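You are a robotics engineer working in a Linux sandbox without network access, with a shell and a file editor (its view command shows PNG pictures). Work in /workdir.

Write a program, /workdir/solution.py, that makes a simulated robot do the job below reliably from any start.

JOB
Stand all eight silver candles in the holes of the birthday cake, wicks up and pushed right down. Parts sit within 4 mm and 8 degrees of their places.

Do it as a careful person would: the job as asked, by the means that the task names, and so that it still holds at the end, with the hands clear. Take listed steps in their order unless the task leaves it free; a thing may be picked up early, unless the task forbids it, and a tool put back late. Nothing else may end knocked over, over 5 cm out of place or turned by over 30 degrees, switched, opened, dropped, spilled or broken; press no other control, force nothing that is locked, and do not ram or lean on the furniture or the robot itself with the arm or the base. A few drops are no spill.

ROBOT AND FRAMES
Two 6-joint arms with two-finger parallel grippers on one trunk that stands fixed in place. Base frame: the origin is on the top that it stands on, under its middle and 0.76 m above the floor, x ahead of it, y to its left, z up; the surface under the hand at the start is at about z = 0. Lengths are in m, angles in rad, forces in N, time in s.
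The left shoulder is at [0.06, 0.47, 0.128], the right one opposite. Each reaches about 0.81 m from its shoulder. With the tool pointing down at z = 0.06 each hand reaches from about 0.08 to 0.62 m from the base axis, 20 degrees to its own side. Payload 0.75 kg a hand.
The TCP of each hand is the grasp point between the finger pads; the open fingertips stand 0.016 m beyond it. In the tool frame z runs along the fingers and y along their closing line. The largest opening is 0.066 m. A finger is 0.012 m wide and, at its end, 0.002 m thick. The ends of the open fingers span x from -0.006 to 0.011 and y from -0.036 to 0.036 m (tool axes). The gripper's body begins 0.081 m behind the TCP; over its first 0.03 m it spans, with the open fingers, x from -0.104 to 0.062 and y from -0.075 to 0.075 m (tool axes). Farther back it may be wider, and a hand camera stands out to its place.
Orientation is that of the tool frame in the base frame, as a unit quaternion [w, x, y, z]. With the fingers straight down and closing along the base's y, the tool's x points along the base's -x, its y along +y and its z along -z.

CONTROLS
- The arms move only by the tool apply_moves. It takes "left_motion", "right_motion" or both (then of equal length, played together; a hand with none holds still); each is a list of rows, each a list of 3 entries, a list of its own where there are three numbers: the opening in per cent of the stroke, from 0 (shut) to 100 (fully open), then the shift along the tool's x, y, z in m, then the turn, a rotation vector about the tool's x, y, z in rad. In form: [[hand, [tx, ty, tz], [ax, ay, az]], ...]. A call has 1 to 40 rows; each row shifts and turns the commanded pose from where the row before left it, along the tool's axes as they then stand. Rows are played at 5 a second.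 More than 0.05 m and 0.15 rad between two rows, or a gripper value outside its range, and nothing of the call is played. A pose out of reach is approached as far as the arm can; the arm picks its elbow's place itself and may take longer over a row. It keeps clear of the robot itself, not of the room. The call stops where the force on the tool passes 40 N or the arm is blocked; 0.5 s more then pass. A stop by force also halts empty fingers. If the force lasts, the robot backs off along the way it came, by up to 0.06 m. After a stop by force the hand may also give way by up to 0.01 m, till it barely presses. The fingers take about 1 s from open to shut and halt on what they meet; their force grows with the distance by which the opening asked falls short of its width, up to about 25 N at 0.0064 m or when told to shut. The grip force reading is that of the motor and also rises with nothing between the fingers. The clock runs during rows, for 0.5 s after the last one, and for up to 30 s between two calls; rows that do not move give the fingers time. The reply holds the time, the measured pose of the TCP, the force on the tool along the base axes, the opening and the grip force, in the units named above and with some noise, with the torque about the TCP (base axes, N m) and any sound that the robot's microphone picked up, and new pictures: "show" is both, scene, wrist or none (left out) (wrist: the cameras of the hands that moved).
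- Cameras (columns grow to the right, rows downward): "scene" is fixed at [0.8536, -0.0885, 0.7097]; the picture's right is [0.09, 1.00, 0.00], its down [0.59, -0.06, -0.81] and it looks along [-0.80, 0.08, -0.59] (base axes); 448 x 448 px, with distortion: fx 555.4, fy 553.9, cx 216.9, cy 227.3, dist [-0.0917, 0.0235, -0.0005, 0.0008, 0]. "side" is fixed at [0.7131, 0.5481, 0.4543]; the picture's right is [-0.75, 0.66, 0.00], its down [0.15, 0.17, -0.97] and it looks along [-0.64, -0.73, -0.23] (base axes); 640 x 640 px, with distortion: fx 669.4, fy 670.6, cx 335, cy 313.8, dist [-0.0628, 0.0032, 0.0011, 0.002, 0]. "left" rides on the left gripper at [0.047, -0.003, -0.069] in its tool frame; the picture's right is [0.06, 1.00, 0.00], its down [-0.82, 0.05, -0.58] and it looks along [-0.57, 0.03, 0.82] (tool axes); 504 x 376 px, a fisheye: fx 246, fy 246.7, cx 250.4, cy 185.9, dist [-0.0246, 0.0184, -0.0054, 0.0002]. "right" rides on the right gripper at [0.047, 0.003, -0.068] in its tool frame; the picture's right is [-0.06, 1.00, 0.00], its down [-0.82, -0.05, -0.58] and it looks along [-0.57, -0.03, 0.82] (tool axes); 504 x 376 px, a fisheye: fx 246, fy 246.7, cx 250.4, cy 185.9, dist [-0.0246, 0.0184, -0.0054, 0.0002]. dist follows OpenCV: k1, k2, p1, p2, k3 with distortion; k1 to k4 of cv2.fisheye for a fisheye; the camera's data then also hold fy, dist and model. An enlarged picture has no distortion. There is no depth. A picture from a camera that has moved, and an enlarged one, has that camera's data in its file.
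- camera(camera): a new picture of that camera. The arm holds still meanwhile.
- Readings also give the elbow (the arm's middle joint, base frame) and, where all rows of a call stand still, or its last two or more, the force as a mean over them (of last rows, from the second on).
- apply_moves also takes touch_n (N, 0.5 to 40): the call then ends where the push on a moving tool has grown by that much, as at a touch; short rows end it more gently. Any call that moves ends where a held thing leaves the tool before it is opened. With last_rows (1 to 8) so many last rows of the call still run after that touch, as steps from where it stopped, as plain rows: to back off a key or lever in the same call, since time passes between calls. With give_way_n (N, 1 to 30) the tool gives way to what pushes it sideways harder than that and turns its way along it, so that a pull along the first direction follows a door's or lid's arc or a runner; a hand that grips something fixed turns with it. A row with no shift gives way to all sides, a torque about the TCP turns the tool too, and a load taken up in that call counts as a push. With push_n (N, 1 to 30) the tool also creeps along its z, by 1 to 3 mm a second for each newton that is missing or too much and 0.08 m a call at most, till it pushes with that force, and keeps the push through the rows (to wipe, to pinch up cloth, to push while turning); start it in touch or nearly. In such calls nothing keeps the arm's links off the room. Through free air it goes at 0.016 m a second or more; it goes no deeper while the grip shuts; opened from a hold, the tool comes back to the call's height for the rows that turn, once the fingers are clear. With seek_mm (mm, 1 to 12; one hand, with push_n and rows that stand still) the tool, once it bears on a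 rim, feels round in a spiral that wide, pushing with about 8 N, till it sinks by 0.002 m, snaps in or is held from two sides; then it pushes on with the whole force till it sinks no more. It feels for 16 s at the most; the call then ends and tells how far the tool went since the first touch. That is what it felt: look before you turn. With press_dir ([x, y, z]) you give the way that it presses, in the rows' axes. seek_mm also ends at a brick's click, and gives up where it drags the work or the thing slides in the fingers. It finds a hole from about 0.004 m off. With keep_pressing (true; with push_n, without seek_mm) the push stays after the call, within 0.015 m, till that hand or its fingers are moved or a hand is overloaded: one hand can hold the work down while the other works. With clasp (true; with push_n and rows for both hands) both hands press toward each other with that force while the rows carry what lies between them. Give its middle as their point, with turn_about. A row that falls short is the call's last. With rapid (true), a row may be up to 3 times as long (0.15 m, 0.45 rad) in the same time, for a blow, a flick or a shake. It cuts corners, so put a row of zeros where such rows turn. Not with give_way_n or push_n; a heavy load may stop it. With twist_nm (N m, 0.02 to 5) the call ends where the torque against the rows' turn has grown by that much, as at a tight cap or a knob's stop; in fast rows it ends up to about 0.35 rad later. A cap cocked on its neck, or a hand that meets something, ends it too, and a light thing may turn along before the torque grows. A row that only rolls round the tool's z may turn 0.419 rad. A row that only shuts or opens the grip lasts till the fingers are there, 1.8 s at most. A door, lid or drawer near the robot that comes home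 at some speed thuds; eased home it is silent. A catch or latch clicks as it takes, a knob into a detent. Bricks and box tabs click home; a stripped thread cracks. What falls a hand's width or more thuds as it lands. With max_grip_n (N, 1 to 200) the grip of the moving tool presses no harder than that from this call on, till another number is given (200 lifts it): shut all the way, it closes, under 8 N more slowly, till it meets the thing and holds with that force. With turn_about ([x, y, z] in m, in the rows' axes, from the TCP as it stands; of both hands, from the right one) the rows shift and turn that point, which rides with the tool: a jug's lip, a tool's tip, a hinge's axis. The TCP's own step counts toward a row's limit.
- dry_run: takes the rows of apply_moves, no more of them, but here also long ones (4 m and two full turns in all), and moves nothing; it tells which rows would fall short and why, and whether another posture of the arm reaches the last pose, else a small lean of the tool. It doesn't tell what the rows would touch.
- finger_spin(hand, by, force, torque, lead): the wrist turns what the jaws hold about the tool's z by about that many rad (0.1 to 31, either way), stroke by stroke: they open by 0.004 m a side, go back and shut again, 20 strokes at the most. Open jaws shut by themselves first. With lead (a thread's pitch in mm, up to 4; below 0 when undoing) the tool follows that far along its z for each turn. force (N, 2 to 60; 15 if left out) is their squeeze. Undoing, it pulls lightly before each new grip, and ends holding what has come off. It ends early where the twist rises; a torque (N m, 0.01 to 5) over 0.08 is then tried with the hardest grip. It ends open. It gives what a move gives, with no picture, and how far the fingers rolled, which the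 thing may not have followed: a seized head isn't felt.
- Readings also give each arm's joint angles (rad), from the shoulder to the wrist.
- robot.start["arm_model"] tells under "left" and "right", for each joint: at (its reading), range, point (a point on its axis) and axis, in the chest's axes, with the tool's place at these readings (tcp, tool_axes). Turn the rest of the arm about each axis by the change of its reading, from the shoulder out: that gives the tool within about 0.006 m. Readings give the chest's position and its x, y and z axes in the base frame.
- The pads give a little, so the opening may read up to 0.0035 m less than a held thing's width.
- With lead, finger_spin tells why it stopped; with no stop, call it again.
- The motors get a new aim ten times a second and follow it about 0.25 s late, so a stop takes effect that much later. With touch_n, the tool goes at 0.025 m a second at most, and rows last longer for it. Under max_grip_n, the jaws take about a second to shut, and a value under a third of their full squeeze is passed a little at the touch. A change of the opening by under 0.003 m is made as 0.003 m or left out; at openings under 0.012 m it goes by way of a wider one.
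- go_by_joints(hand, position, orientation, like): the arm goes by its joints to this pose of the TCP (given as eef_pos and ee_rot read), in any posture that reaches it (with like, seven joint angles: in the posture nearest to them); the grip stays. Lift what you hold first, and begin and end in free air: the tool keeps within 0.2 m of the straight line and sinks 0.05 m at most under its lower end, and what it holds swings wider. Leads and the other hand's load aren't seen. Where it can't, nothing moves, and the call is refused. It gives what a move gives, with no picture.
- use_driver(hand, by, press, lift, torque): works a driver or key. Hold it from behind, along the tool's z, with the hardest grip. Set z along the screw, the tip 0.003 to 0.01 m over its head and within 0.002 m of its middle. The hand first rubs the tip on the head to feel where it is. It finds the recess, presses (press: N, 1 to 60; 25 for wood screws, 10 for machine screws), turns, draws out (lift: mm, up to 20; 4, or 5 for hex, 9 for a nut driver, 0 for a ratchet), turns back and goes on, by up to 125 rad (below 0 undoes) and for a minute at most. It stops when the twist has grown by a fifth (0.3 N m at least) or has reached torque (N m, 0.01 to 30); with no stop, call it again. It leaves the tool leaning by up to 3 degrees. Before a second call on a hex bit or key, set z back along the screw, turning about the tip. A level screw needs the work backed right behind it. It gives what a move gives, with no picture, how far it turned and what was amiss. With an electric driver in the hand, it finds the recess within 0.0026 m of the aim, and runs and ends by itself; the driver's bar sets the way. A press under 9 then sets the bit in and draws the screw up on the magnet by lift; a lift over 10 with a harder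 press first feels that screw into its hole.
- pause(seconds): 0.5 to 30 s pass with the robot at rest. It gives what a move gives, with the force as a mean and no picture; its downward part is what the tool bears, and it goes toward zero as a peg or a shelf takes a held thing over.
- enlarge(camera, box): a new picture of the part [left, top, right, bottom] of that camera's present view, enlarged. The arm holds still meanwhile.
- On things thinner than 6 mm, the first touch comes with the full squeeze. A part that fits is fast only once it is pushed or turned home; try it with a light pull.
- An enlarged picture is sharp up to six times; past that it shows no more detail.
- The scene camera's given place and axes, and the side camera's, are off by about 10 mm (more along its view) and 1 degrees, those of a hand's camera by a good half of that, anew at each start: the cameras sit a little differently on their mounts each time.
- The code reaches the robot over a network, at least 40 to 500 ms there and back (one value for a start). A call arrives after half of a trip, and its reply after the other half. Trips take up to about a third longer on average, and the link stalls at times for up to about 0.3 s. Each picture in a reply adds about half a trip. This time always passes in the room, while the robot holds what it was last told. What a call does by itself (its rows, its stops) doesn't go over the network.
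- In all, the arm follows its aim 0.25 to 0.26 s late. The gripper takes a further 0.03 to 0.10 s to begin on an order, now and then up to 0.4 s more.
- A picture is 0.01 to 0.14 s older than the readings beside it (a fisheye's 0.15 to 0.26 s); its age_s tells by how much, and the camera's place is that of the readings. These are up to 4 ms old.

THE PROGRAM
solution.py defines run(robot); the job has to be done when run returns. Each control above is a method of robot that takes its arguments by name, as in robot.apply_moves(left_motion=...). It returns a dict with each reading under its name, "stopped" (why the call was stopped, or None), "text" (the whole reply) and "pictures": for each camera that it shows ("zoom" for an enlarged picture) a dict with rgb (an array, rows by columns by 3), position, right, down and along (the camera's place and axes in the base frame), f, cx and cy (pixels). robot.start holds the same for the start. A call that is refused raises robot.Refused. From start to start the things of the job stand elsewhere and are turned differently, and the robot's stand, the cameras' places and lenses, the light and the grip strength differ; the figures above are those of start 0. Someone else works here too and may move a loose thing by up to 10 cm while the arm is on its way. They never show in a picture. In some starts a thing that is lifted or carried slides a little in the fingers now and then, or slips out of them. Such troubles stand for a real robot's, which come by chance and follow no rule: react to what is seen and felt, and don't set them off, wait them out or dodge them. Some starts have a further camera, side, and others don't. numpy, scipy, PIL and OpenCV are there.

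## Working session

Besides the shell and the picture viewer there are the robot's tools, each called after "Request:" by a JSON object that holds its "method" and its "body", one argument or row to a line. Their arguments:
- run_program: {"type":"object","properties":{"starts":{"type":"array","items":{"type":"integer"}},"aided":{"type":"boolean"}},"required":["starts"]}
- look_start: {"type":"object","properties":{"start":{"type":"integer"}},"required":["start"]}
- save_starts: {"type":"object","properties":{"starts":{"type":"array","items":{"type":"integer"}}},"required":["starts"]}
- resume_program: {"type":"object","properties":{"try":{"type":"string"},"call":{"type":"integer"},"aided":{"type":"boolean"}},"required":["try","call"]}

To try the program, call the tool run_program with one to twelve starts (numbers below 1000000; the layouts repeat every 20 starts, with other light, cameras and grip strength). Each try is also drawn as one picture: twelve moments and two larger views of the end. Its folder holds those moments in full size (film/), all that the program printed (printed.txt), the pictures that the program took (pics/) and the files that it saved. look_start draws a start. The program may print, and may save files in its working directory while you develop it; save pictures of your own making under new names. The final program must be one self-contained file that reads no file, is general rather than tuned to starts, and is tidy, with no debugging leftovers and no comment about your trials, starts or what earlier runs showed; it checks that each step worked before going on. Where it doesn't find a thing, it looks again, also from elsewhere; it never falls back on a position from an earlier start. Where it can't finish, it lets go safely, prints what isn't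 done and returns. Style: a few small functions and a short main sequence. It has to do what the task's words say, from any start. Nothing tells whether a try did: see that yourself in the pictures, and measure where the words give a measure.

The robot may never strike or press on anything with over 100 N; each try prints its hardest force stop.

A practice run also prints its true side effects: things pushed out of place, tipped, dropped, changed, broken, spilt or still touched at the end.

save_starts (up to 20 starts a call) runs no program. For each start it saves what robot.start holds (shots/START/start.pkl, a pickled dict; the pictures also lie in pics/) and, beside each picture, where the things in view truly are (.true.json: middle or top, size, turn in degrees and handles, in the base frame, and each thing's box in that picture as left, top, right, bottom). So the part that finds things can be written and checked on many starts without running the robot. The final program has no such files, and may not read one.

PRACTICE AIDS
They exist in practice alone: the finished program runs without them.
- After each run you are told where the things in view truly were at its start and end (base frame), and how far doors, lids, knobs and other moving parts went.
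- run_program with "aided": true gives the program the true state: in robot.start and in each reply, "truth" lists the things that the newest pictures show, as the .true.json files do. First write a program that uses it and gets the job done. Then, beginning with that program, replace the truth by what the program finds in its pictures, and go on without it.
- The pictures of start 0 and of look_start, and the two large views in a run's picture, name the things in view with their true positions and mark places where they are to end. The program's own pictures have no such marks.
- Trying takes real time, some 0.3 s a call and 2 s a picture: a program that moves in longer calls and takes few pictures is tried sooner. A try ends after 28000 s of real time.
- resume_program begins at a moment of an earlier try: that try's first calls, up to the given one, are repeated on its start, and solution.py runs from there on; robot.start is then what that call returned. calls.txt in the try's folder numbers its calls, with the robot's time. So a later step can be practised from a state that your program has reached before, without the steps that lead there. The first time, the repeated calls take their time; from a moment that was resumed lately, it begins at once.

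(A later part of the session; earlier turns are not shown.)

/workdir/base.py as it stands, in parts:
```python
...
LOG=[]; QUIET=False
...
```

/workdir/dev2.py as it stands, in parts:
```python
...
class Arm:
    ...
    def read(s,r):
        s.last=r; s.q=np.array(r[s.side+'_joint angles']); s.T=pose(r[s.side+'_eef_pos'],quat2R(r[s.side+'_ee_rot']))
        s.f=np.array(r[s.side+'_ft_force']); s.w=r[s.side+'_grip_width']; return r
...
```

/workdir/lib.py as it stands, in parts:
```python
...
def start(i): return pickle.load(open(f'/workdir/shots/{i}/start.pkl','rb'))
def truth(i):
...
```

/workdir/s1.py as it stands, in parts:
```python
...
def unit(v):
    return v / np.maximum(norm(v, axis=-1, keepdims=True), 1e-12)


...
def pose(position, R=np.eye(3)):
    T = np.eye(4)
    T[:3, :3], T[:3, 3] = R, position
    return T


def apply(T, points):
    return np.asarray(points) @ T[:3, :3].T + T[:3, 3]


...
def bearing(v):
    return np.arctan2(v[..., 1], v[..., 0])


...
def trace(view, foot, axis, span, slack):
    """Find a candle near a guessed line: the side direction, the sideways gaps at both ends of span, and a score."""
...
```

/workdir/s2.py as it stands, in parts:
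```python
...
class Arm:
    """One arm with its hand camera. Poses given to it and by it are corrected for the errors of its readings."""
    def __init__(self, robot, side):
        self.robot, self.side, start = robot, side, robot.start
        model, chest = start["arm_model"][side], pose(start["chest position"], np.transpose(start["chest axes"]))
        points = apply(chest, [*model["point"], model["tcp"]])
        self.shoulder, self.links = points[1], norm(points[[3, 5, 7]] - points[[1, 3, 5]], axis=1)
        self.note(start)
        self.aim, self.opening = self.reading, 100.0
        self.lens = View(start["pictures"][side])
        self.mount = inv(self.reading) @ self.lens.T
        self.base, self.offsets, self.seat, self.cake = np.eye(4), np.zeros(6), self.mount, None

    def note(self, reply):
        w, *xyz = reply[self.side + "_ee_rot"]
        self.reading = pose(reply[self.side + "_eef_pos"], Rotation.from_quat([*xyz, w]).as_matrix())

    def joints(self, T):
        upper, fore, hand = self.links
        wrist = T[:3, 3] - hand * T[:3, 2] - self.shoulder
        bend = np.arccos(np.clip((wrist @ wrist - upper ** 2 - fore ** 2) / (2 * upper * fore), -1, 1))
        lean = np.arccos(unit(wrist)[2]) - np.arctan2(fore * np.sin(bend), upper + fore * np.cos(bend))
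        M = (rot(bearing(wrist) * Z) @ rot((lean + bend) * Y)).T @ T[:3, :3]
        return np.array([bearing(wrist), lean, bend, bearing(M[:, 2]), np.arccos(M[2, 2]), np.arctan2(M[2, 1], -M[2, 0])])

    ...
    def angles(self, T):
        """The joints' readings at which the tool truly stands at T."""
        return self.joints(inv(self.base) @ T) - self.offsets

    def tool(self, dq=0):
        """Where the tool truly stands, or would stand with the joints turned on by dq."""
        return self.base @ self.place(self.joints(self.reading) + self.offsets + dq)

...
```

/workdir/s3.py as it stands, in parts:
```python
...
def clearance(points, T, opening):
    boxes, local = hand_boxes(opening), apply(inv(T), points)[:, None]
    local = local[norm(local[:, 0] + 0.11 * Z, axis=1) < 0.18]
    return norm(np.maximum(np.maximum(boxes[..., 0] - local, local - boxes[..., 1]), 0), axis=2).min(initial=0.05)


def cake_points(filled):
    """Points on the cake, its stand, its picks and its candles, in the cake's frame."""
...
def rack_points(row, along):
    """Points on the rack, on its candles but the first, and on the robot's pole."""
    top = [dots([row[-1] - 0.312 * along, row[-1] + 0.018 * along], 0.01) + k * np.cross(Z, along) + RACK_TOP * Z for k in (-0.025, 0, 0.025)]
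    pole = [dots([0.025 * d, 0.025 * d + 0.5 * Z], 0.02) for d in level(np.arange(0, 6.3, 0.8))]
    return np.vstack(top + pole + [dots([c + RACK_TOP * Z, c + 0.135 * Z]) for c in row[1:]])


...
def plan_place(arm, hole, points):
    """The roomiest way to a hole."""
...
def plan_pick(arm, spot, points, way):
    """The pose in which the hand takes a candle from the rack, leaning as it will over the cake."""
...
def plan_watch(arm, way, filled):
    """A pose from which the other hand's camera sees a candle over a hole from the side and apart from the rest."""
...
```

```bash
cd /workdir && cat s4.py base.py flow.py solution.py lib.py ld.py
```

```text
PARK = pose([0.33, 0.40, 0.36], attitude(-0.5, 0.5))
HOME = pose([0.27, -0.22, 0.34], attitude(0.4, 0.6))
LOOKOUTS = {"right": [pose([0.33, y, 0.38], attitude(0.45, 0.4)) for y in (-0.2, -0.11, -0.3)],
            "left": [pose([0.33, y, 0.36], attitude(-0.45, 0.55)) for y in (0.06, 0.15)]}
TOURS = {"right": [(10, 25, 0.15, 0.36), (-5, 45, 0.16, 0.31), (15, 50, 0.16, 0.28), (40, 35, 0.15, 0.34), (75, 30, 0.16, 0.34), (75, 50, 0.18, 0.30)],
         "left": [(-35, 30, 0.18, 0.35), (-55, 45, 0.19, 0.31), (-75, 35, 0.19, 0.34), (-90, 50, 0.19, 0.31)]}
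SURVEY = [pose(p, attitude(*np.radians(a))) for p, a in (((0.33, -0.33, 0.34), (95, 28)), ((0.33, -0.15, 0.37), (95, 25)),
                                                         ((0.16, -0.25, 0.32), (15, 15)), ((0.17, -0.28, 0.26), (70, 35)))]


def note(*args, **kw):
    pass


def sight(arm):
    """Search for the cake and take a close picture of it; gives the arm's reading and the camera's pose in the cake's frame."""
    arm.pause()
    wide = arm.look()
    score, seen = find_cake(wide)
    if score < 5:
        return []
    view = arm.look(apply(wide.T @ inv(seen), PEARLS))
    view.T = match_pearls(*white_spots(view), seen, 0.01)[1]
    score = fit_pearls(view, 0.02)
    note("sight", view, side=arm.side, score=score)
    return [(arm.reading, view.T)] if score > 9 else []


def learn(arm):
    """Find the cake and look at it from several sides to learn the errors of the arm and its camera."""
    for lookout in LOOKOUTS[arm.side] * 2:
        arm.go(lookout)
        sights = sight(arm)
        if not sights:
            continue
        arm.calibrate(sights)
        for heading, tilt, distance, height in TOURS[arm.side]:
            T = pose(arm.cake[:3, 3] - distance * level(np.radians(heading)) + height * Z, attitude(*np.radians([heading, tilt])))
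            if arm.reaches(T):
                arm.go(T, round_cake=True)
                sights += sight(arm)
        misfit = arm.calibrate(sights)
        note("learn", side=arm.side, n=len(sights), misfit=misfit, cake=arm.cake[:3, 3])
        if len(sights) > 3 and misfit < 1.5:
            return
    raise Trouble(f"the {arm.side} camera did not find the cake")


def survey(arm, count):
    """The places of the candles that stand in the rack."""
    views = []
    arm.grip(0.066)
    for T in SURVEY:
        arm.go(T)
        arm.pause()
        views.append(arm.look())
    row, scores = find_row(views, count)
    note("survey", *views, first=row[0], last=row[-1], scores=scores)
    arm.go(HOME)
    return row


def spot_candle(views, spot, reach):
    """The place near spot where the views best show a candle standing in the rack, and the score."""
    grid = spot + np.stack([*np.mgrid[-reach:reach:41j, -reach:reach:41j], np.zeros((41, 41))], -1).reshape(-1, 3)
    scores = np.array([outline(view, grid + np.arange(0.036, 0.11, 0.002)[:, None, None] * Z, Z).mean(0) for view in views])
    best = scores.sum(0).argmax()
    return grid[best], scores[:, best]


def pick(arm, grasp, points):
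    """Take a candle from the rack; gives the tool's pose in the candle's frame."""
    spot, heading = grasp[:3, 3] * [1, 1, 0], bearing(grasp[:3, 2])
    back = -0.04 * level(heading)
    above = shifted(grasp, back + 0.09 * Z)
    aside = max((shifted(above, k * grasp[:3, 1]) for k in (-0.05, 0.05)), key=lambda T: rate(arm, points, [(T, 0.025)]))
    arm.grip(0.025)
    arm.go(shifted(aside, 0.05 * Z), round_cake=True)
    views = []
    for T in (aside, above):
        arm.go(T)
        views.append(arm.look())
    found, scores = spot_candle(views, spot, 0.012)
    note("above", *views, gap=found - spot, scores=scores)
    arm.settle(shifted(grasp, found - spot + back), 0.002)
    views.append(arm.look())
    found, scores = spot_candle(views[::2], found, 0.006)
    note("before", views[-1], gap=found - spot, scores=scores, at=found)
    arm.settle(shifted(grasp, found - spot))
    note("grasp", gap=(arm.tool() - grasp)[:3, 3] - found + spot)
    arm.grip(0)
    arm.pause()
    start = arm.tool()
    arm.slide(shifted(start, 0.03 * Z))
    arm.go(shifted(start, 0.14 * Z))
    return inv(pose(found + RACK_FLOOR * Z, rot(heading * Z))) @ start


def track_cake(arm, zoom):
    """Correct an arm's idea of the cake's pose on a new picture of the pearls; gives the picture."""
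    view = arm.look(apply(arm.cake, PEARLS) if zoom else None)
    camera = view.T
    view.T = match_pearls(*white_spots(view), inv(arm.cake) @ camera, 0.002)[1]
    score = fit_pearls(view, 0.002)
    cake = camera @ inv(view.T)
    note("track", view, side=arm.side, score=score, moved=(cake - arm.cake)[:3, 3] + (cake - arm.cake)[:3, 2] * 0.19, turned=rotvec(cake[:3, :3] @ arm.cake[:3, :3].T))
    if score > 3:
        arm.cake = cake
    else:
        view.T = inv(arm.cake) @ camera
    return view


def glance(hand, hold):
    """Make sure on the hand's own camera that it holds a candle, and see how far that has slid."""
    view = hand.look()
    candle = hand.tool() @ inv(hold)
    foot, axis, scores = measure([view], candle[:3, 3], candle[:3, 2], (0.015, 0.05), (0.003, 0.001))
    slide, match = find_top(view, foot, axis, 0.025)
    note("glance", view, scores=np.array(scores), slide=slide * 1000, match=match, foot=foot, axis=axis)
    if scores[0] < 0.3 and match < 0.65:
        raise Trouble("the hand is empty")
    return shifted(hold, -slide * Z) if match > 0.65 else hold


def inspect(hand, watcher, way):
    """Measure the held candle with both cameras and correct the hold; gives the candle's pose in the cake's frame."""
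    hand.pause()
    candle, views = inv(hand.cake) @ hand.tool() @ inv(way.hold), []
    for arm in (watcher, hand):
        wide = track_cake(arm, arm is watcher)
        views.append(arm.look(apply(arm.cake @ candle, [-0.015 * Z, 0.055 * Z])))
        views[-1].T = inv(arm.cake) @ views[-1].T
    tool = inv(hand.cake) @ hand.tool()
    hand.pause()
    hand.cake, candle = hand.tool() @ inv(tool), tool @ inv(way.hold)
    span = max(0.005, way.hole[2] + 0.004 - candle[2, 3]), way.hold[2, 3] - 0.013
    foot, axis, scores = measure(views, candle[:3, 3], candle[:3, 2], span)
    slide, match = find_top(wide, foot, axis, 0.02)
    foot, rest = foot + slide * axis, (0, 0)
    if foot[2] > way.hole[2] + 0.004:
        rest = find_foot(views, foot, axis, 0.0025)
        foot = foot + rest[0] * axis
    note("measure", *views, match=match, rest=rest[0] * 1e3, gap=foot - candle[:3, 3], axis=axis, scores=np.array(scores), foot=foot - way.hole, hole=way.hole)
    candle = pose(foot, rot(np.cross(candle[:3, 2], axis)) @ candle[:3, :3])
    way.hold = inv(candle) @ tool
    return candle


def follow(hand, way, stages):
    for stage in stages:
        hand.glide([hand.cake @ way.tool(*stage)])
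        note("stage", at=rot(-way.heading * Z) @ (inv(hand.cake) @ hand.tool() @ inv(way.hold) - way.candle(*stage))[:3, 3])


def dip(hand, watcher, way):
    """Bring the held candle's foot a few millimetres into the hole."""
    for _ in range(5):
        inspect(hand, watcher, way)
        follow(hand, way, DIP)
        candle = inspect(hand, watcher, way)
        depth = way.hole[2] - candle[2, 3]
        mouth = candle[:3, 3] + depth * candle[:3, 2] - way.hole
        note("dip", depth=depth * 1000, miss=mouth, hole=way.hole)
        if depth > 0.0018 and norm(mouth) < 0.002:
            return
        lifted = shifted(hand.tool(), 0.012 * Z)
        hand.slide(lifted, hand.cake @ way.tool(*HOVER))
    raise Trouble("a candle would not go into its hole")


def standing(hand, hole):
    """How far a candle that stands in a hole is from the bottom, by the height of its top."""
    view = track_cake(hand, False)
    foot, axis, scores = measure([view], hole - DEPTH * Z, Z, (DEPTH + 0.012, 0.1), (0.005, 0.001))
    high, match = find_top(view, foot, axis, 0.02)
    note("standing", view, high=high * 1000, match=match, scores=np.array(scores), foot=foot - hole, axis=axis)
    return high


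def plant(hand, watcher, way, filled):
    hand.go(hand.cake @ way.outside(), round_cake=True)
    way.hold = glance(hand, way.hold)
    hand.slide(hand.cake @ way.tool(*HOVER))
    watcher.go(plan_watch(watcher, way, filled), round_cake=True)
    dip(hand, watcher, way)
    follow(hand, way, SINK)
    hand.grip(0.01)
    hand.slide(hand.cake @ way.backed())
    standing(hand, way.hole)
    hand.slide(hand.cake @ way.outside())
    watcher.go(PARK, round_cake=True)


def run(robot):
    hand, watcher = Arm(robot, "right"), Arm(robot, "left")
    watcher.go(PARK)
    hand.grip(0)
    watcher.grip(0)
    hand.go(HOME)
    learn(watcher)
    watcher.go(PARK)
    learn(hand)
    row = survey(hand, 8)
    along = unit(row[-1] - row[0])
    for i, hole in enumerate(HOLES):
        note("hole", name="HGFEDCBA"[i])
        points = np.vstack([cake_points(HOLES[:i]), apply(inv(hand.cake), rack_points(row[i:], along))])
        way = plan_place(hand, hole, points)
        points = apply(hand.cake, points)
        way.hold = pick(hand, plan_pick(hand, row[i], points, way), points)
        plant(hand, watcher, way, HOLES[:i])
import pickle
exec(''.join(open('/workdir/s%d.py'%i).read() for i in (1,2,3,4)))
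np.set_printoptions(precision=2,suppress=True,linewidth=200)
LOG=[]; QUIET=False
def note(tag,*views,**kw):
    LOG.append((tag,[{k:(v if k!='rgb' else cv2.imencode('.png',v)[1]) for k,v in w.__dict__.items() if k!='light'} for w in views],kw))
    MM=('gap','moved','foot','at','miss','first','last','cake')
    if not QUIET: print(tag,*['%s=%s'%(k,np.round(v*1e3,1) if k in MM else np.round(np.degrees(v),2) if k in('axis','turned','q','aim') else v if isinstance(v,str) else np.round(v,2)) for k,v in kw.items() if k!='hole'])
def dump(): pickle.dump(LOG,open('log.pkl','wb'))
def save(*arms,**kw): pickle.dump(([{k:v for k,v in a.__dict__.items() if k not in('robot','lens')} for a in arms],kw),open('state.pkl','wb'))
def restore(robot,d,aims=None):
    arms,kw=pickle.load(open(f'/workdir/runs/{d}/state.pkl','rb')); out=[]
    for a in arms:
        A=Arm.__new__(Arm); A.__dict__.update(a); A.robot=robot; A.note(robot.start); A.aim=A.reading; out.append(A)
        A.lens=View(robot.camera(camera=A.side)['pictures'][A.side])
    return out,kw
from base import *
import base
def run(robot):
  try: base.run(robot)
  finally: dump()
import sys
sys.path.insert(0,'/workdir')
from flow import *
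import numpy as np, cv2, json, pickle
def project(p, P):
    P=np.asarray(P,float); sh=P.shape[:-1]
    d=P.reshape(-1,3)-np.asarray(p['position'])
    x=d@np.asarray(p['right']); y=d@np.asarray(p['down']); z=d@np.asarray(p['along'])
    k=p.get('dist'); fy=p.get('fy',p['f'])
    if p.get('model')=='fisheye':
        r=np.hypot(x,y); th=np.arctan2(r,z); t2=th*th
        td=th*(1+t2*(k[0]+t2*(k[1]+t2*(k[2]+t2*k[3]))))
        s=td/np.maximum(r,1e-12); u=x*s; v=y*s
    else:
        u=x/z; v=y/z
        if k is not None:
            r2=u*u+v*v; rad=1+r2*(k[0]+r2*(k[1]+r2*k[4]))
            u,v=u*rad+2*k[2]*u*v+k[3]*(r2+2*u*u), v*rad+k[2]*(r2+2*v*v)+2*k[3]*u*v
    return np.stack([u*p['f']+p['cx'],v*fy+p['cy']],-1).reshape(sh+(2,))
def rectify(p,c,z,half=0.13,res=0.0006):
    n=int(2*half/res); a=(np.arange(n)-n/2)*res
    X,Y=np.meshgrid(c[0]+a,c[1]+a,indexing='ij')
    uv=project(p,np.stack([X,Y,np.full_like(X,z)],-1)).astype(np.float32)
    return cv2.remap(p['rgb'],uv[...,0],uv[...,1],cv2.INTER_CUBIC)
def start(i): return pickle.load(open(f'/workdir/shots/{i}/start.pkl','rb'))
def truth(i):
    T={}
    for cam in ['scene','side','left','right']:
        try:
            for t in json.load(open(f'/workdir/shots/{i}/pics/000_{cam}.true.json'))['things']:
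                T[(t['name'],tuple(t['centre']))]=t
        except FileNotFoundError: pass
    return list(T.values())
import pickle,cv2,numpy as np
_g={}; exec(open('/workdir/s1.py').read(),_g); View=_g['View']
def load(d):
    out=[]
    for tag,vs,kw in pickle.load(open(f'/workdir/runs/{d}/log.pkl','rb')):
        V=[]
        for s in vs:
            v=View.__new__(View); v.__dict__.update(s); v.rgb=cv2.imdecode(s['rgb'],1); v.light=np.sqrt(v.rgb.astype(np.float32)/255); V.append(v)
        out.append((tag,V,kw))
    return out
```

```bash
cd /workdir && cat > t18.py <<'EOF'
import sys,time
import base
from base import *
from lib import start, truth
base.QUIET=True
for i in map(int,sys.argv[1:]):
    class R: pass
    R.start=start(i); T=truth(i)
    hand=Arm(R,'right'); watcher=Arm(R,'left')
    cy=[t for t in T if 'pick' in t['name'] and abs(abs(t['yaw'])-90)<1]
    cake=[t for t in T if 'cake' in t['name']]
    cands=np.array(sorted([t['centre'] for t in T if 'candle' in t['name'] and abs(t['size'][2]-0.127)<.01],key=lambda c:c[1]))*[1,1,0]
    y=cy[0]['centre'][1]-0.08
    hand.cake=watcher.cake=pose([0.47,y,0])
    print('start',i,'cake y',round(y,3),len(cands),cands[0],cands[-1])
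    row=cands; along=unit(row[-1]-row[0])
    for k,hole in enumerate(HOLES[:len(row)]):
        t=time.time()
        points=np.vstack([cake_points(HOLES[:k]),apply(inv(hand.cake),rack_points(row[k:],along))])
        try:
            way=plan_place(hand,hole,points); a=LOG[-1][2]
            pts=apply(hand.cake,points)
            g=plan_pick(hand,row[k],pts,way); b=LOG[-1][2]
            w=plan_watch(watcher,way,HOLES[:k])
            eye=(inv(hand.cake)@w@watcher.seat)[:3,3]
            print('HGFEDCBA'[k],'room %.1f'%a['room'],a['angles'].round(),'q',np.degrees(hand.angles(hand.cake@way.tool(*DIP[3]))).round(),'| pick %.1f %d'%(b['room'],b['heading']),np.degrees(hand.angles(g)).round(),'| watch %d %d'%(np.degrees(bearing(eye)),np.degrees(bearing(hole-eye))),np.degrees(watcher.angles(w)).round(),'%.1fs'%(time.time()-t))
        except Exception as e: print('HGFEDCBA'[k],repr(e))
EOF
python t18.py 0 1 2
```

```text
start 0 cake y -0.218 8 [ 0.2  -0.17  0.  ] [0.2  0.12 0.  ]
H room 5.4 [115.  62.  23.] q [ -0.  53.  38.  72. 114. -98.] | pick 16.0 10 [ 98.  20. 126. -76.  66. 143.] | watch 150 -35 [-79.  45.  29.  40.  64. -47.] 1.3s
G room 16.0 [16. 55.  0.] q [ 51.  14.  95. -76.  33.  89.] | pick 16.0 20 [ 93.  18. 122. -77.  53. 131.] | watch 96 -81 [-41.  40.  37. -39.  60.  47.] 0.9s
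F room 16.0 [ 7. 55.  0.] q [ 34.  -4. 114. -78.  25.  88.] | pick 16.0 25 [ 92.  22. 116. -80.  50. 127.] | watch 99 -82 [-42.  37.  41. -40.  59.  49.] 0.6s
E room 16.0 [16. 55.  0.] q [ 56.   7. 102. -78.  37.  93.] | pick 16.0 29 [ 90.  26. 110. -82.  46. 123.] | watch 117 -64 [-55.  26.  59. -13.  39.  15.] 0.8s
D room 16.0 [16. 55.  0.] q [ 47.  -3. 113. -79.  29.  90.] | pick 16.0 29 [ 90.  32. 100. -78.  47. 118.] | watch 111 -77 [-49.  29.  55. -32.  47.  39.] 0.8s
C room 16.0 [13. 55.  0.] q [ 38. -11. 120. -76.  24.  85.] | pick 16.0 35 [ 89.  37.  92. -78.  43. 112.] | watch 117 -74 [-53.  27.  58. -26.  43.  32.] 0.6s
B room 16.0 [16. 55.  0.] q [ 57.  -1. 111. -78.  38.  94.] | pick 16.0 44 [ 87.  40.  87. -80.  34. 105.] | watch 108 -86 [-46.  32.  50. -41.  56.  51.] 0.8s
A room 16.0 [16. 55.  0.] q [ 47. -12. 121. -76.  30.  88.] | pick 15.8 50 [ 85.  45.  77. -74.  29.  94.] | watch 123 -73 [-58.  26.  59. -21.  41.  25.] 0.6s
start 1 cake y -0.218 8 [ 0.25 -0.18  0.  ] [0.18 0.11 0.  ]
H room 5.4 [115.  62.  23.] q [ -0.  53.  38.  72. 114. -98.] | pick 15.4 20 [ 85.  15. 134. -96.  54. 145.] | watch 150 -35 [-79.  44.  30.  40.  64. -47.] 1.4s
G room 16.0 [16. 55.  0.] q [ 51.  14.  95. -76.  33.  89.] | pick 16.0 29 [ 82.  14. 129. -95.  40. 133.] | watch 96 -81 [-41.  40.  37. -39.  60.  47.] 1.0s
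F room 16.0 [ 7. 55.  0.] q [ 34.  -4. 114. -78.  25.  89.] | pick 16.0 29 [ 85.  19. 121. -90.  42. 129.] | watch 99 -82 [-42.  38.  41. -40.  59.  49.] 0.6s
E room 16.0 [16. 55.  0.] q [ 56.   7. 102. -78.  37.  93.] | pick 16.0 29 [ 87.  25. 112. -85.  44. 124.] | watch 117 -64 [-55.  26.  59. -13.  39.  15.] 0.8s
D room 16.0 [16. 55.  0.] q [ 47.  -3. 113. -79.  29.  90.] | pick 16.0 35 [ 88.  29. 105. -85.  41. 120.] | watch 111 -77 [-49.  29.  55. -33.  47.  39.] 0.7s
C room 16.0 [13. 55.  0.] q [ 38. -11. 120. -76.  24.  85.] | pick 16.0 29 [ 90.  36.  93. -75.  48. 114.] | watch 117 -74 [-53.  27.  58. -27.  43.  32.] 0.6s
B room 16.0 [16. 55.  0.] q [ 57.  -1. 111. -78.  38.  94.] | pick 16.0 44 [ 88.  37.  91. -82.  34. 108.] | watch 108 -86 [-46.  32.  49. -41.  56.  51.] 0.8s
A room 16.0 [16. 55.  0.] q [ 47. -12. 121. -76.  30.  88.] | pick 16.0 55 [ 87.  41.  85. -82.  26. 100.] | watch 123 -73 [-57.  26.  59. -21.  41.  25.] 0.6s
start 2 cake y -0.218 8 [ 0.25 -0.17  0.  ] [0.2  0.12 0.  ]
H room 5.4 [115.  62.  23.] q [ -0.  53.  37.  72. 114. -98.] | pick 15.7 20 [ 84.  16. 134. -97.  53. 145.] | watch 150 -35 [-79.  44.  29.  40.  64. -47.] 1.3s
G room 16.0 [16. 55.  0.] q [ 51.  14.  95. -76.  33.  89.] | pick 16.0 25 [ 82.  16. 126. -90.  44. 131.] | watch 96 -81 [-41.  40.  37. -39.  60.  47.] 0.9s
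F room 16.0 [ 7. 55.  0.] q [ 34.  -4. 114. -78.  25.  89.] | pick 16.0 25 [ 85.  22. 117. -85.  45. 127.] | watch 99 -82 [-42.  38.  41. -40.  59.  49.] 0.6s
E room 16.0 [16. 55.  0.] q [ 56.   7. 102. -78.  37.  93.] | pick 16.0 25 [ 86.  27. 108. -80.  47. 123.] | watch 117 -64 [-55.  26.  59. -13.  39.  15.] 0.8s
D room 16.0 [16. 55.  0.] q [ 47.  -3. 113. -79.  29.  90.] | pick 16.0 29 [ 87.  31. 102. -80.  44. 118.] | watch 111 -77 [-49.  29.  55. -32.  47.  39.] 0.7s
C room 16.0 [13. 55.  0.] q [ 38. -11. 120. -76.  24.  85.] | pick 16.0 29 [ 88.  37.  91. -75.  46. 112.] | watch 117 -74 [-53.  27.  58. -26.  43.  32.] 0.6s
B room 16.0 [16. 55.  0.] q [ 57.  -1. 111. -78.  38.  94.] | pick 16.0 40 [ 87.  40.  86. -77.  38. 106.] | watch 108 -86 [-46.  32.  49. -41.  56.  51.] 0.7s
A room 16.0 [16. 55.  0.] q [ 47. -12. 121. -76.  30.  88.] | pick 16.0 10 [ 92.  62.  45. -58.  74. 100.] | watch 123 -73 [-58.  26.  59. -21.  41.  25.] 0.6s
```

```bash
cd /workdir && python -c "
from lib import *
for i in (0,1,5):
  for t in truth(i):
    if 'candle' not in t['name'] or 'rack' in t['name']: print(i,t['name'],t['centre'],t['size'],t['yaw'])
"
```

```text
0 pearl cake pick [0.496, -0.138, 0.242] [0.113, 0.012, 0.155] -90.0
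0 pearl cake pick [0.496, 0.01, 0.237] [0.123, 0.012, 0.145] 90.0
0 chocolate birthday cake [0.47, -0.07, 0.157] [0.228, 0.228, 0.123] 0.0
0 pearl cake pick [0.561, -0.066, 0.252] [0.068, 0.012, 0.175] 0.0
0 glass cake stand [0.47, -0.07, 0.053] [0.342, 0.337, 0.105] 180.0Traceback (most recent call last):
  File "<string>", line 5, in <module>
    if 'candle' not in t['name'] or 'rack' in t['name']: print(i,t['name'],t['centre'],t['size'],t['yaw'])
                                                                                       ~^^^^^^^^
KeyError: 'size'
```

```bash
cd /workdir && sed -i "s/y=cy\[0\]\['centre'\]\[1\]-0.08/y=cake[0]['centre'][1]/; s/cake=\[t for t in T if 'cake' in t\['name'\]\]/cake=[t for t in T if 'birthday cake' in t['name']]/; s/cy=\[t for.*$/T=[t for t in T if 'size' in t]/" t18.py && python t18.py $(seq 0 19) > /tmp/plan.txt; grep -E "start|^H|^A|Trouble" /tmp/plan.txt | cut -c1-170
```

```text
start 0 cake y -0.07 8 [ 0.2  -0.17  0.  ] [0.2  0.12 0.  ]
H room 3.3 [112.  62.  23.] q [ 15.  56.  32.  74.  97. -90.] | pick 16.0 135 [  34.   26.  117.   64.   74. -142.] | watch 177 -13 [-85.  45.  28.  53.  84. -66.] 1.2s
A room 16.0 [16. 55.  0.] q [ 64.  11.  97. -76.  45.  94.] | pick 15.8 50 [ 85.  45.  77. -74.  29.  94.] | watch 123 -73 [-43.   3.  87. -39.  43.  48.] 0.6s
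start 1 cake y -0.07 8 [ 0.25 -0.18  0.  ] [0.18 0.11 0.  ]
H room 3.3 [112.  62.  23.] q [ 15.  56.  32.  74.  97. -90.] | pick 16.0 115 [  27.   23.  122.   74.   66. -141.] | watch 177 -13 [-85.  45.  29.  53.  84. -66.] 1.2s
A room 16.0 [16. 55.  0.] q [ 64.  11.  97. -76.  45.  94.] | pick 16.0 55 [ 87.  41.  85. -82.  26. 100.] | watch 123 -73 [-43.   4.  87. -39.  43.  48.] 0.6s
start 2 cake y -0.07 8 [ 0.25 -0.17  0.  ] [0.2  0.12 0.  ]
H room 3.3 [112.  62.  23.] q [ 15.  56.  32.  74.  97. -90.] | pick 16.0 110 [  27.   22.  124.   79.   63. -141.] | watch 177 -13 [-85.  45.  29.  53.  84. -66.] 1.3s
A room 16.0 [16. 55.  0.] q [ 64.  11.  97. -76.  45.  94.] | pick 16.0 10 [ 92.  62.  45. -58.  74. 100.] | watch 123 -73 [-43.   4.  87. -39.  43.  48.] 0.7sTraceback (most recent call last):
  File "/workdir/t18.py", line 13, in <module>
    y=cake[0]['centre'][1]
      ~~~~^^^
IndexError: list index out of range
```

```bash
cd /workdir && python -c "
from lib import *
for i in range(20):
  T=[t for t in truth(i) if 'size' in t]
  print(i,[(t['name'][:9],t['centre'][1]) for t in T if 'cake' in t['name']], sum('silver' in t['name'] for t in T))
"
```

```text
0 [('pearl cak', -0.138), ('pearl cak', 0.01), ('chocolate', -0.07), ('pearl cak', -0.066), ('glass cak', -0.07)] 8
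1 [('pearl cak', -0.138), ('chocolate', -0.07), ('pearl cak', 0.01), ('pearl cak', -0.066)] 8
2 [('pearl cak', -0.138), ('pearl cak', 0.01), ('chocolate', -0.07), ('pearl cak', -0.066), ('glass cak', -0.07)] 8
3 [('pearl cak', 0.011)] 8
4 [('pearl cak', -0.238), ('pearl cak', -0.09), ('chocolate', -0.17), ('pearl cak', -0.166), ('glass cak', -0.17)] 8
5 [('pearl cak', -0.138), ('chocolate', -0.07), ('pearl cak', -0.066), ('pearl cak', 0.01), ('glass cak', -0.07)] 8
6 [('pearl cak', 0.011)] 8
7 [('pearl cak', -0.138), ('chocolate', -0.07), ('pearl cak', 0.011), ('pearl cak', -0.066)] 8
8 [('pearl cak', 0.011)] 8
9 [('pearl cak', -0.188), ('chocolate', -0.12), ('pearl cak', -0.04), ('pearl cak', -0.116)] 8
10 [('pearl cak', 0.011)] 8
11 [('pearl cak', -0.188), ('pearl cak', -0.04), ('chocolate', -0.12), ('pearl cak', -0.116), ('glass cak', -0.12)] 8
12 [('pearl cak', 0.011)] 8
13 [('pearl cak', -0.188), ('chocolate', -0.12), ('pearl cak', -0.04), ('pearl cak', -0.116), ('glass cak', -0.12)] 8
14 [('pearl cak', -0.138), ('pearl cak', 0.011), ('chocolate', -0.07), ('pearl cak', -0.066)] 8
15 [('pearl cak', -0.188), ('pearl cak', -0.04), ('chocolate', -0.12), ('pearl cak', -0.116), ('glass cak', -0.12)] 8
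16 [('pearl cak', 0.011)] 8
17 [('pearl cak', 0.011)] 8
18 [('pearl cak', -0.138), ('pearl cak', 0.01), ('chocolate', -0.07), ('pearl cak', -0.066), ('glass cak', -0.07)] 8
19 [('pearl cak', -0.138), ('chocolate', -0.07), ('pearl cak', 0.011), ('pearl cak', -0.066), ('glass cak', -0.07)] 8
```

```bash
cd /workdir && sed -i "s/y=cake\[0\]\['centre'\]\[1\]/y=max(t['centre'][1] for t in T if 'pearl' in t['name'])-0.0805/" t18.py && python t18.py $(seq 0 19) > /tmp/plan.txt; grep -E "start|^H|Trouble" /tmp/plan.txt | cut -c1-170; grep -v start /tmp/plan.txt | awk '{print $1,$3}' | sort | uniq -c | grep -v 16.0; grep -o "pick [0-9.]* " /tmp/plan.txt | sort | uniq -c | sort -k3 -n | head
```

```text
start 0 cake y -0.071 8 [ 0.2  -0.17  0.  ] [0.2  0.12 0.  ]
H room 3.3 [112.  62.  23.] q [ 15.  56.  32.  74.  97. -90.] | pick 16.0 135 [  34.   26.  117.   64.   74. -142.] | watch 177 -13 [-85.  45.  28.  53.  84. -66.] 1.3s
start 1 cake y -0.071 8 [ 0.25 -0.18  0.  ] [0.18 0.11 0.  ]
H room 3.3 [112.  62.  23.] q [ 15.  56.  32.  74.  97. -90.] | pick 16.0 115 [  27.   23.  122.   74.   66. -141.] | watch 177 -13 [-85.  45.  29.  53.  84. -66.] 1.3s
start 2 cake y -0.071 8 [ 0.25 -0.17  0.  ] [0.2  0.12 0.  ]
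H room 3.3 [112.  62.  23.] q [ 15.  56.  32.  74.  97. -90.] | pick 16.0 110 [  27.   22.  124.   79.   63. -141.] | watch 177 -13 [-85.  45.  28.  53.  84. -66.] 1.3s
start 3 cake y -0.07 8 [ 0.24 -0.14  0.  ] [0.23 0.16 0.  ]
H room 3.3 [112.  62.  23.] q [ 15.  56.  32.  74.  97. -90.] | pick 16.0 100 [  37.   19.  128.   96.   52. -142.] | watch 177 -13 [-85.  45.  28.  53.  84. -66.] 1.3s
start 4 cake y -0.17 8 [ 0.2 -0.2  0. ] [0.25 0.09 0.  ]
H room 7.5 [118.  62.  23.] q [  5.  57.  30.  74. 112. -94.] | pick 15.9 110 [  28.   15.  135.   81.   62. -146.] | watch 159 -28 [-82.  44.  30.  46.  71. -55.] 1.3s
start 5 cake y -0.071 8 [ 0.23 -0.2   0.  ] [0.14 0.08 0.  ]
H room 3.3 [112.  62.  23.] q [ 15.  56.  32.  74.  97. -90.] | pick 16.0 125 [  25.   25.  119.   65.   73. -142.] | watch 177 -13 [-85.  45.  29.  53.  84. -66.] 1.3s
start 6 cake y -0.07 8 [ 0.24 -0.14  0.  ] [0.22 0.15 0.  ]
H room 3.3 [112.  62.  23.] q [ 15.  56.  32.  74.  97. -90.] | pick 16.0 100 [  37.   19.  128.   96.   52. -142.] | watch 177 -13 [-85.  45.  28.  53.  84. -66.] 1.3s
start 7 cake y -0.07 8 [ 0.19 -0.19  0.  ] [0.24 0.1  0.  ]
H room 3.3 [112.  62.  23.] q [ 15.  56.  32.  74.  97. -90.] | pick 16.0 140 [  32.   25.  118.   59.   78. -144.] | watch 177 -13 [-85.  44.  29.  53.  84. -66.] 1.3s
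start 8 cake y -0.07 8 [ 0.18 -0.15  0.  ] [0.25 0.13 0.  ]
H room 3.3 [112.  62.  23.] q [ 15.  56.  32.  74.  97. -90.] | pick 16.0 135 [  38.   25.  118.   67.   72. -141.] | watch 177 -13 [-85.  44.  29.  53.  84. -66.] 1.2s
start 9 cake y -0.12 8 [ 0.15 -0.23  0.  ] [0.22 0.06 0.  ]
H room 5.4 [115.  62.  23.] q [ 10.  56.  33.  74. 105. -93.] | pick 16.0 140 [  30.   19.  128.   59.   77. -149.] | watch 168 -21 [-84.  44.  30.  50.  77. -61.] 1.3s
start 10 cake y -0.07 8 [ 0.21 -0.13  0.  ] [0.24 0.16 0.  ]
H room 3.3 [112.  62.  23.] q [ 15.  56.  32.  74.  97. -90.] | pick 16.0 115 [  38.   22.  123.   83.   60. -140.] | watch 177 -13 [-85.  45.  28.  53.  84. -65.] 1.3s
start 11 cake y -0.12 8 [ 0.22 -0.18  0.  ] [0.22 0.12 0.  ]
H room 5.4 [115.  62.  23.] q [ 10.  56.  32.  74. 105. -93.] | pick 16.0 105 [  31.   16.  133.   88.   58. -144.] | watch 168 -21 [-84.  44.  30.  50.  77. -61.] 1.3s
start 12 cake y -0.07 8 [ 0.24 -0.1   0.  ] [0.24 0.2  0.  ]
H room 3.3 [112.  62.  23.] q [ 15.  56.  32.  74.  97. -90.] | pick 16.0 85 [  50.   18.  130.  126.   38. -151.] | watch 177 -13 [-85.  45.  29.  53.  84. -66.] 1.3s
start 13 cake y -0.12 8 [ 0.21 -0.2   0.  ] [0.22 0.1  0.  ]
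H room 5.4 [115.  62.  23.] q [ 10.  56.  32.  74. 105. -93.] | pick 16.0 115 [  26.   18.  130.   75.   66. -144.] | watch 168 -21 [-84.  44.  31.  50.  77. -62.] 1.3s
start 14 cake y -0.07 8 [ 0.15 -0.18  0.  ] [0.25 0.1  0.  ]
H room 3.3 [112.  62.  23.] q [ 15.  56.  32.  74.  97. -90.] | pick 16.0 140 [  38.   22.  123.   64.   74. -144.] | watch 177 -13 [-85.  45.  29.  53.  84. -66.] 1.3s
start 15 cake y -0.12 8 [ 0.24 -0.18  0.  ] [0.23 0.11 0.  ]
H room 5.4 [115.  62.  23.] q [ 10.  56.  32.  74. 105. -93.] | pick 16.0 100 [  29.   16.  133.   91.   56. -144.] | watch 168 -21 [-84.  44.  30.  50.  77. -61.] 1.3s
start 16 cake y -0.07 8 [ 0.2  -0.11  0.  ] [0.2  0.19 0.  ]
H room 3.3 [112.  62.  23.] q [ 15.  56.  32.  74.  97. -90.] | pick 15.9 115 [  43.   23.  121.   87.   57. -139.] | watch 177 -13 [-85.  45.  28.  53.  84. -65.] 1.3s
start 17 cake y -0.07 8 [ 0.2  -0.12  0.  ] [0.21 0.18 0.  ]
H room 3.3 [112.  62.  23.] q [ 15.  56.  32.  74.  97. -90.] | pick 16.0 110 [  43.   21.  125.   92.   54. -141.] | watch 177 -13 [-85.  45.  29.  53.  84. -66.] 1.3s
start 18 cake y -0.071 8 [ 0.23 -0.17  0.  ] [0.13 0.11 0.  ]
H room 3.3 [112.  62.  23.] q [ 15.  56.  32.  74.  97. -90.] | pick 16.0 110 [  30.   20.  126.   82.   61. -142.] | watch 177 -13 [-85.  46.  27.  53.  84. -65.] 1.3s
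start 19 cake y -0.07 8 [ 0.15 -0.14  0.  ] [0.25 0.14 0.  ]
H room 3.3 [112.  62.  23.] q [ 15.  56.  32.  74.  97. -90.] | pick 16.0 140 [  45.   26.  117.   68.   71. -141.] | watch 177 -13 [-85.  45.  28.  53.  84. -66.] 1.3s
     15 H 3.3
      4 H 5.4
      1 H 7.5
      1 pick 14.5 
      3 pick 15.8 
      3 pick 15.9 
    153 pick 16.0 
```

Request:
{"method": "run_program", "body": {
  "starts": [20,24],
  "aided": true
}}

```text
start 20: the program crashed; ended at 0 s after 0 calls; force stops 0; side effects: none; picture: runs/028_start20/film.png
truly, at the start (base frame, m): silver birthday candle middle [0.203, 0.124, 0.072], turned 179.0 degrees; silver birthday candle middle [0.202, 0.082, 0.072], turned 179.0 degrees; silver birthday candle middle [0.202, 0.04, 0.072], turned 179.0 degrees; silver birthday candle middle [0.201, -0.002, 0.072], turned 179.0 degrees; silver birthday candle middle [0.2, -0.044, 0.072], turned 179.0 degrees; silver birthday candle middle [0.199, -0.086, 0.072], turned 179.0 degrees; silver birthday candle middle [0.199, -0.128, 0.072], turned 179.0 degrees; silver birthday candle middle [0.198, -0.17, 0.072], turned 179.0 degrees; pearl cake pick middle [0.496, -0.138, 0.242], turned -90.0 degrees; pearl cake pick middle [0.496, 0.01, 0.237], turned 90.0 degrees; chocolate birthday cake middle [0.47, -0.07, 0.157], turned 0.0 degrees; pearl cake pick middle [0.561, -0.066, 0.252], turned 0.0 degrees; greeting card middle [0.501, 0.52, 0.074], turned -85.0 degrees; black mobile phone middle [0.29, 0.44, 0.005], turned -80.0 degrees; phone side button middle [0.324, 0.408, 0.005], slid to -0.0 (shut 0.0, open 0.001); glass cake stand middle [0.47, -0.07, 0.053], turned 180.0 degrees
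truly, at the end (base frame, m): silver birthday candle middle [0.203, 0.124, 0.072], turned 179.0 degrees; silver birthday candle middle [0.202, 0.082, 0.072], turned 179.0 degrees; silver birthday candle middle [0.202, 0.04, 0.072], turned 179.0 degrees; silver birthday candle middle [0.201, -0.002, 0.072], turned 179.0 degrees; silver birthday candle middle [0.2, -0.044, 0.072], turned 179.0 degrees; silver birthday candle middle [0.199, -0.086, 0.072], turned 179.0 degrees; silver birthday candle middle [0.199, -0.128, 0.072], turned 179.0 degrees; silver birthday candle middle [0.198, -0.17, 0.072], turned 179.0 degrees; pearl cake pick middle [0.496, -0.138, 0.242], turned -90.0 degrees; pearl cake pick middle [0.496, 0.01, 0.237], turned 90.0 degrees; chocolate birthday cake middle [0.47, -0.07, 0.157], turned 0.0 degrees; pearl cake pick middle [0.561, -0.066, 0.252], turned 0.0 degrees; greeting card middle [0.501, 0.52, 0.074], turned -85.0 degrees; black mobile phone middle [0.29, 0.44, 0.005], turned -80.0 degrees; phone side button middle [0.324, 0.408, 0.005], slid to -0.0 (shut 0.0, open 0.001); glass cake stand middle [0.47, -0.07, 0.053], turned 180.0 degrees
truly, parts that move: phone side button slides from 0 (shut) to 1 (open) mm: -0 at the start, -0 to -0 on the way, -0 at the end
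Traceback (most recent call last):
  File "/workdir/flow.py", line 4, in run
    try: base.run(robot)
         ~~~~~~~~^^^^^^^
  File "<string>", line 752, in run
  File "<string>", line 413, in go
  File "<string>", line 393, in glide
AttributeError: 'Arm' object has no attribute 'sag'

start 24: the program crashed; ended at 0 s after 0 calls; force stops 0; side effects: none; picture: runs/028_start24/film.png
truly, at the start (base frame, m): silver birthday candle middle [0.246, 0.092, 0.072], turned 172.0 degrees; silver birthday candle middle [0.24, 0.051, 0.072], turned 172.0 degrees; silver birthday candle middle [0.233, 0.009, 0.072], turned 172.0 degrees; silver birthday candle middle [0.227, -0.032, 0.072], turned 172.0 degrees; silver birthday candle middle [0.221, -0.074, 0.072], turned 172.0 degrees; silver birthday candle middle [0.215, -0.116, 0.072], turned 172.0 degrees; silver birthday candle middle [0.209, -0.157, 0.072], turned 172.0 degrees; silver birthday candle middle [0.202, -0.199, 0.072], turned 172.0 degrees; pearl cake pick middle [0.496, -0.238, 0.242], turned -90.0 degrees; pearl cake pick middle [0.496, -0.09, 0.237], turned 90.0 degrees; chocolate birthday cake middle [0.47, -0.17, 0.157], turned 0.0 degrees; pearl cake pick middle [0.561, -0.166, 0.252], turned 0.0 degrees; greeting card middle [0.501, 0.42, 0.074], turned -85.0 degrees; glass cake stand middle [0.47, -0.17, 0.053], turned 180.0 degrees; black mobile phone middle [0.29, 0.34, 0.005], turned -80.0 degrees; wooden candle block middle [0.224, -0.053, 0.016], turned -98.0 degrees
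truly, at the end (base frame, m): silver birthday candle middle [0.246, 0.092, 0.072], turned 172.0 degrees; silver birthday candle middle [0.24, 0.051, 0.072], turned 172.0 degrees; silver birthday candle middle [0.233, 0.009, 0.072], turned 172.0 degrees; silver birthday candle middle [0.227, -0.032, 0.072], turned 172.0 degrees; silver birthday candle middle [0.221, -0.074, 0.072], turned 172.0 degrees; silver birthday candle middle [0.215, -0.116, 0.072], turned 172.0 degrees; silver birthday candle middle [0.209, -0.157, 0.072], turned 172.0 degrees; silver birthday candle middle [0.202, -0.199, 0.072], turned 172.0 degrees; pearl cake pick middle [0.496, -0.238, 0.242], turned -90.0 degrees; pearl cake pick middle [0.496, -0.09, 0.237], turned 90.0 degrees; chocolate birthday cake middle [0.47, -0.17, 0.157], turned 0.0 degrees; pearl cake pick middle [0.561, -0.166, 0.252], turned 0.0 degrees; greeting card middle [0.501, 0.42, 0.074], turned -85.0 degrees; glass cake stand middle [0.47, -0.17, 0.053], turned 180.0 degrees; black mobile phone middle [0.29, 0.34, 0.005], turned -80.0 degrees; wooden candle block middle [0.224, -0.053, 0.016], turned -98.0 degrees
Traceback (most recent call last):
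  File "/workdir/flow.py", line 4, in run
    try: base.run(robot)
         ~~~~~~~~^^^^^^^
  File "<string>", line 752, in run
  File "<string>", line 413, in go
  File "<string>", line 393, in glide
AttributeError: 'Arm' object has no attribute 'sag'
```

```bash
cd /workdir && grep -n "sag" *.py | grep -v "^s2.py" | head -20; ls runs/027_start20; cat runs/027_start20/printed.txt | head -30
```

```text
s2_old.py:124:        """Follow nearby poses, leading each joint by its sag and by the friction that it meets."""
s2_old.py:126:        self.sag = np.clip(self.sag, aim - q - self.friction, aim - q + self.friction)
s2_old.py:131:            rows += [self.place(p + self.sag + way * self.friction) for p in np.linspace(first, q, n + 1)]
s2_old.py:134:        self.sag += 0.6 * moved * (q - self.joints(self.reading))
t7.py:13:        for name in ('none','links','scale','gain','sag','tilt','z'):
t7.py:21:                if name=='sag': q=q+0.02*np.array([0,e[0]*np.sin(q[1])+e[1]*np.sin(q[1]+q[2]),e[2]*np.sin(q[1]+q[2]),0,e[3]*np.sin(q[1]+q[2]+q[4]),0])
calls.txt
film
film.png
pics
printed.txt
solution.py
0 dp [ 0.3  0.  -0.5] dq [-0.04  0.03  0.06 -0.03 -0.09  0.05] lag [ 0.28 -0.38  0.79 -0.2  -0.34  0.22]
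1 dp [-0.2  0.  -0.7] dq [ 0.06  0.03  0.09 -0.14  0.05  0.12] lag [ 0.24 -0.41  0.74 -0.09 -0.4   0.15]
2 dp [ 0.   0.1 -0.3] dq [ 0.01  0.02  0.04 -0.03 -0.03  0.05] lag [ 0.26 -0.43  0.74 -0.09 -0.37  0.15]
3 dp [-0.8  0.9  0. ] dq [ 0.13  0.03 -0.03 -0.02 -0.    0.13] lag [ 0.16 -0.46  0.81 -0.1  -0.38  0.07]
4 dp [ 0.   0.  -0.3] dq [-0.02 -0.03  0.09  0.02 -0.1  -0.09] lag [ 0.21 -0.43  0.75 -0.16 -0.28  0.21]
5 dp [ 0.   0.  -0.1] dq [ 0.02  0.02 -0.01 -0.06  0.05  0.15] lag [ 0.22 -0.46  0.8  -0.13 -0.33  0.11]
6 dp [-0.4 -0.1 -0.4] dq [ 0.04 -0.06  0.16 -0.07 -0.04  0.12] lag [ 0.2  -0.4   0.67 -0.08 -0.3   0.03]
7 dp [ 0.  -0.1 -1.4] dq [ 0.    0.05  0.14 -0.03  0.01  0.08] lag [ 0.22 -0.45  0.57 -0.08 -0.3   0.  ]
8 dp [ 0.   0.  -0.2] dq [ 0.   -0.    0.04 -0.02 -0.03  0.03] lag [ 0.25 -0.46  0.57 -0.09 -0.28  0.02]
9 dp [ 0.   0.  -0.2] dq [ 0.   -0.    0.04 -0.02 -0.03  0.03] lag [ 0.28 -0.46  0.56 -0.11 -0.26  0.04]
10 dp [-0.1  0.1 -0.1] dq [ 0.02  0.01  0.01 -0.02  0.    0.03] lag [ 0.28 -0.47  0.59 -0.12 -0.26  0.06]
11 dp [ 0.2 -0.3 -0.2] dq [-0.06 -0.06  0.12  0.05 -0.13 -0.13] lag [ 0.37 -0.41  0.51 -0.2  -0.14  0.24]
12 dp [-1.   0.8  0.1] dq [ 0.22  0.05 -0.02 -0.29  0.15  0.39] lag [ 0.18 -0.46  0.57  0.06 -0.29 -0.1 ]
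13 dp [-0.2 -0.1 -1. ] dq [ 0.03  0.03  0.08 -0.01  0.07  0.04] lag [ 0.18 -0.49  0.52  0.03 -0.37 -0.09]
14 dp [ 0.   0.  -0.2] dq [ 0.   -0.    0.04 -0.02 -0.03  0.03] lag [ 0.21 -0.49  0.52  0.02 -0.34 -0.07]
15 dp [0. 0. 0.] dq [-0.05 -0.08  0.11  0.1  -0.2  -0.11] lag [ 0.29 -0.42  0.44 -0.11 -0.15  0.09]
16 dp [-0.1  0.1 -0.1] dq [ 0.02  0.01  0.01 -0.02  0.    0.03] lag [ 0.29 -0.43  0.46 -0.12 -0.15  0.11]
17 dp [0. 0. 0.] dq [0. 0. 0. 0. 0. 0.] lag [ 0.32 -0.43  0.5  -0.15 -0.16  0.17]
18 dp [ 0.   0.  -0.1] dq [ 0.05  0.08 -0.09 -0.11  0.18  0.13] lag [ 0.29 -0.51  0.63 -0.08 -0.35  0.09]
19 dp [-0.1  0.   0. ] dq [-0.04 -0.09  0.13  0.09 -0.19 -0.1 ] lag [ 0.36 -0.42  0.54 -0.2  -0.16  0.24]
20 dp [-0.9  1.   0. ] dq [ 0.16  0.06 -0.09 -0.02  0.09 -0.02] lag [ 0.23 -0.49  0.66 -0.2  -0.25  0.31]
21 dp [ 0.   0.  -0.1] dq [ 0.   -0.    0.02 -0.01 -0.01  0.02] lag [ 0.25 -0.49  0.68 -0.22 -0.24  0.34]
22 dp [0. 0. 0.] dq [ 0.02  0.02 -0.03 -0.05  0.06  0.14] lag [ 0.26 -0.52  0.74 -0.2  -0.31  0.26]
23 dp [0.  0.1 0.1] dq [-0.   -0.06  0.12 -0.1  -0.18  0.15] lag [ 0.29 -0.46  0.66 -0.13 -0.13  0.16]
cmd [ 0.03 -0.    0.03 -0.03 -0.    0.05]
```

```bash
cd /workdir && python - <<'EOF'
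s=open('s2.py').read()
s=s.replace("self.aim, self.opening = self.reading, 100.0","self.aim, self.opening, self.sag = self.reading, 100.0, np.zeros(6)")
open('s2.py','w').write(s)
EOF
cat > fake.py <<'EOF'
# kinematic dry run: no pictures
import sys
import base
from base import *
from lib import start, truth
class R:
    def __init__(s,i):
        s.start=start(i); s.T={}; s.n=0; s.rows=0
        for side in('left','right'):
            w,*xyz=s.start[side+'_ee_rot']; s.T[side]=pose(s.start[side+'_eef_pos'],Rotation.from_quat([*xyz,w]).as_matrix())
        s.trace=[]
    def reply(s):
        r={'stopped':None}
        for side,T in s.T.items():
            r[side+'_eef_pos']=T[:3,3]; r[side+'_ee_rot']=np.roll(Rotation.from_matrix(T[:3,:3]).as_quat(),1)
        return r
    def apply_moves(s,**kw):
        s.n+=1
        for side in s.T:
            for g,t,a in kw.get(side+'_motion',[]):
                assert norm(t)<=.05 and norm(a)<=.15,(t,a)
                s.T[side]=s.T[side]@pose(t,rot(a)); s.trace.append((side,g,s.T[side])); s.rows+=1
        return s.reply()
    def pause(s,seconds): return s.reply()
EOF
cat > t19.py <<'EOF'
from fake import *
base.QUIET=True
for i in map(int,sys.argv[1:]):
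    r=R(i); T=[t for t in truth(i) if 'size' in t]
    y=max(t['centre'][1] for t in T if 'pearl' in t['name'])-0.0805
    row=np.array(sorted([t['centre'] for t in T if 'silver' in t['name']],key=lambda c:c[1]))*[1,1,0]
    cake=pose([0.47,y,0])
    def sight(arm): return [(arm.reading,inv(cake)@arm.reading@arm.mount)]
    base.sight=sight
    Arm.look=lambda s,around=None: None
    base.find_row=lambda v,c:(row,np.ones(8))
    base.spot_candle=lambda v,spot,reach:(spot,np.ones(2))
    base.glance=lambda h,hold:hold
    base.inspect=lambda hand,w,way: inv(hand.cake)@hand.tool()@inv(way.hold)
    base.standing=lambda *a:0
    marks=[]
    def note(tag,*v,**kw):
        if tag in('hole','plan','grasp','dip','learn','survey'): marks.append((len(r.trace),tag,kw))
    base.note=note
    base.run(r)
    print('start',i,'calls',r.n,'rows',r.rows)
    arms={s:Arm(R(i),s) for s in('left','right')}
    k=-1; along=unit(row[-1]-row[0]); held=False
    for (a,tag,kw),(b,_,_) in zip([(0,'begin',{})]+marks,marks+[(len(r.trace),0,0)]):
        if tag=='hole': k+=1
        pts=np.vstack([apply(cake,cake_points(HOLES[:max(k,0)])),rack_points(row[max(k,0):],along)])
        out=[]
        for side in arms:
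            tr=[(g,T) for s,g,T in r.trace[a:b] if s==side]
            if not tr: continue
            c=min(clearance(pts,T,g*.00066) for g,T in tr); q=np.degrees([arms[side].joints(T) for g,T in tr])
            bad=c<.012 or q[:,2].min()<20 or q[:,4].min()<15 or q[:,4].max()>120 or np.abs(q[:,5]).max()>160 or np.abs(q[:,3]).max()>150 or q[:,2].max()>141
            if bad: print(' ','HGFEDCBA'[k] if k>=0 else '-',tag,side,len(tr),'clear %.1f'%(c*1e3),q.min(0).round(),q.max(0).round())
EOF
python t19.py 0 4
```

```text
Traceback (most recent call last):
  File "/workdir/t19.py", line 20, in <module>
    base.run(r)
    ~~~~~~~~^^^
  File "<string>", line 767, in run
  File "<string>", line 741, in plant
  File "<string>", line 724, in dip
base.Trouble: a candle would not go into its hole
```

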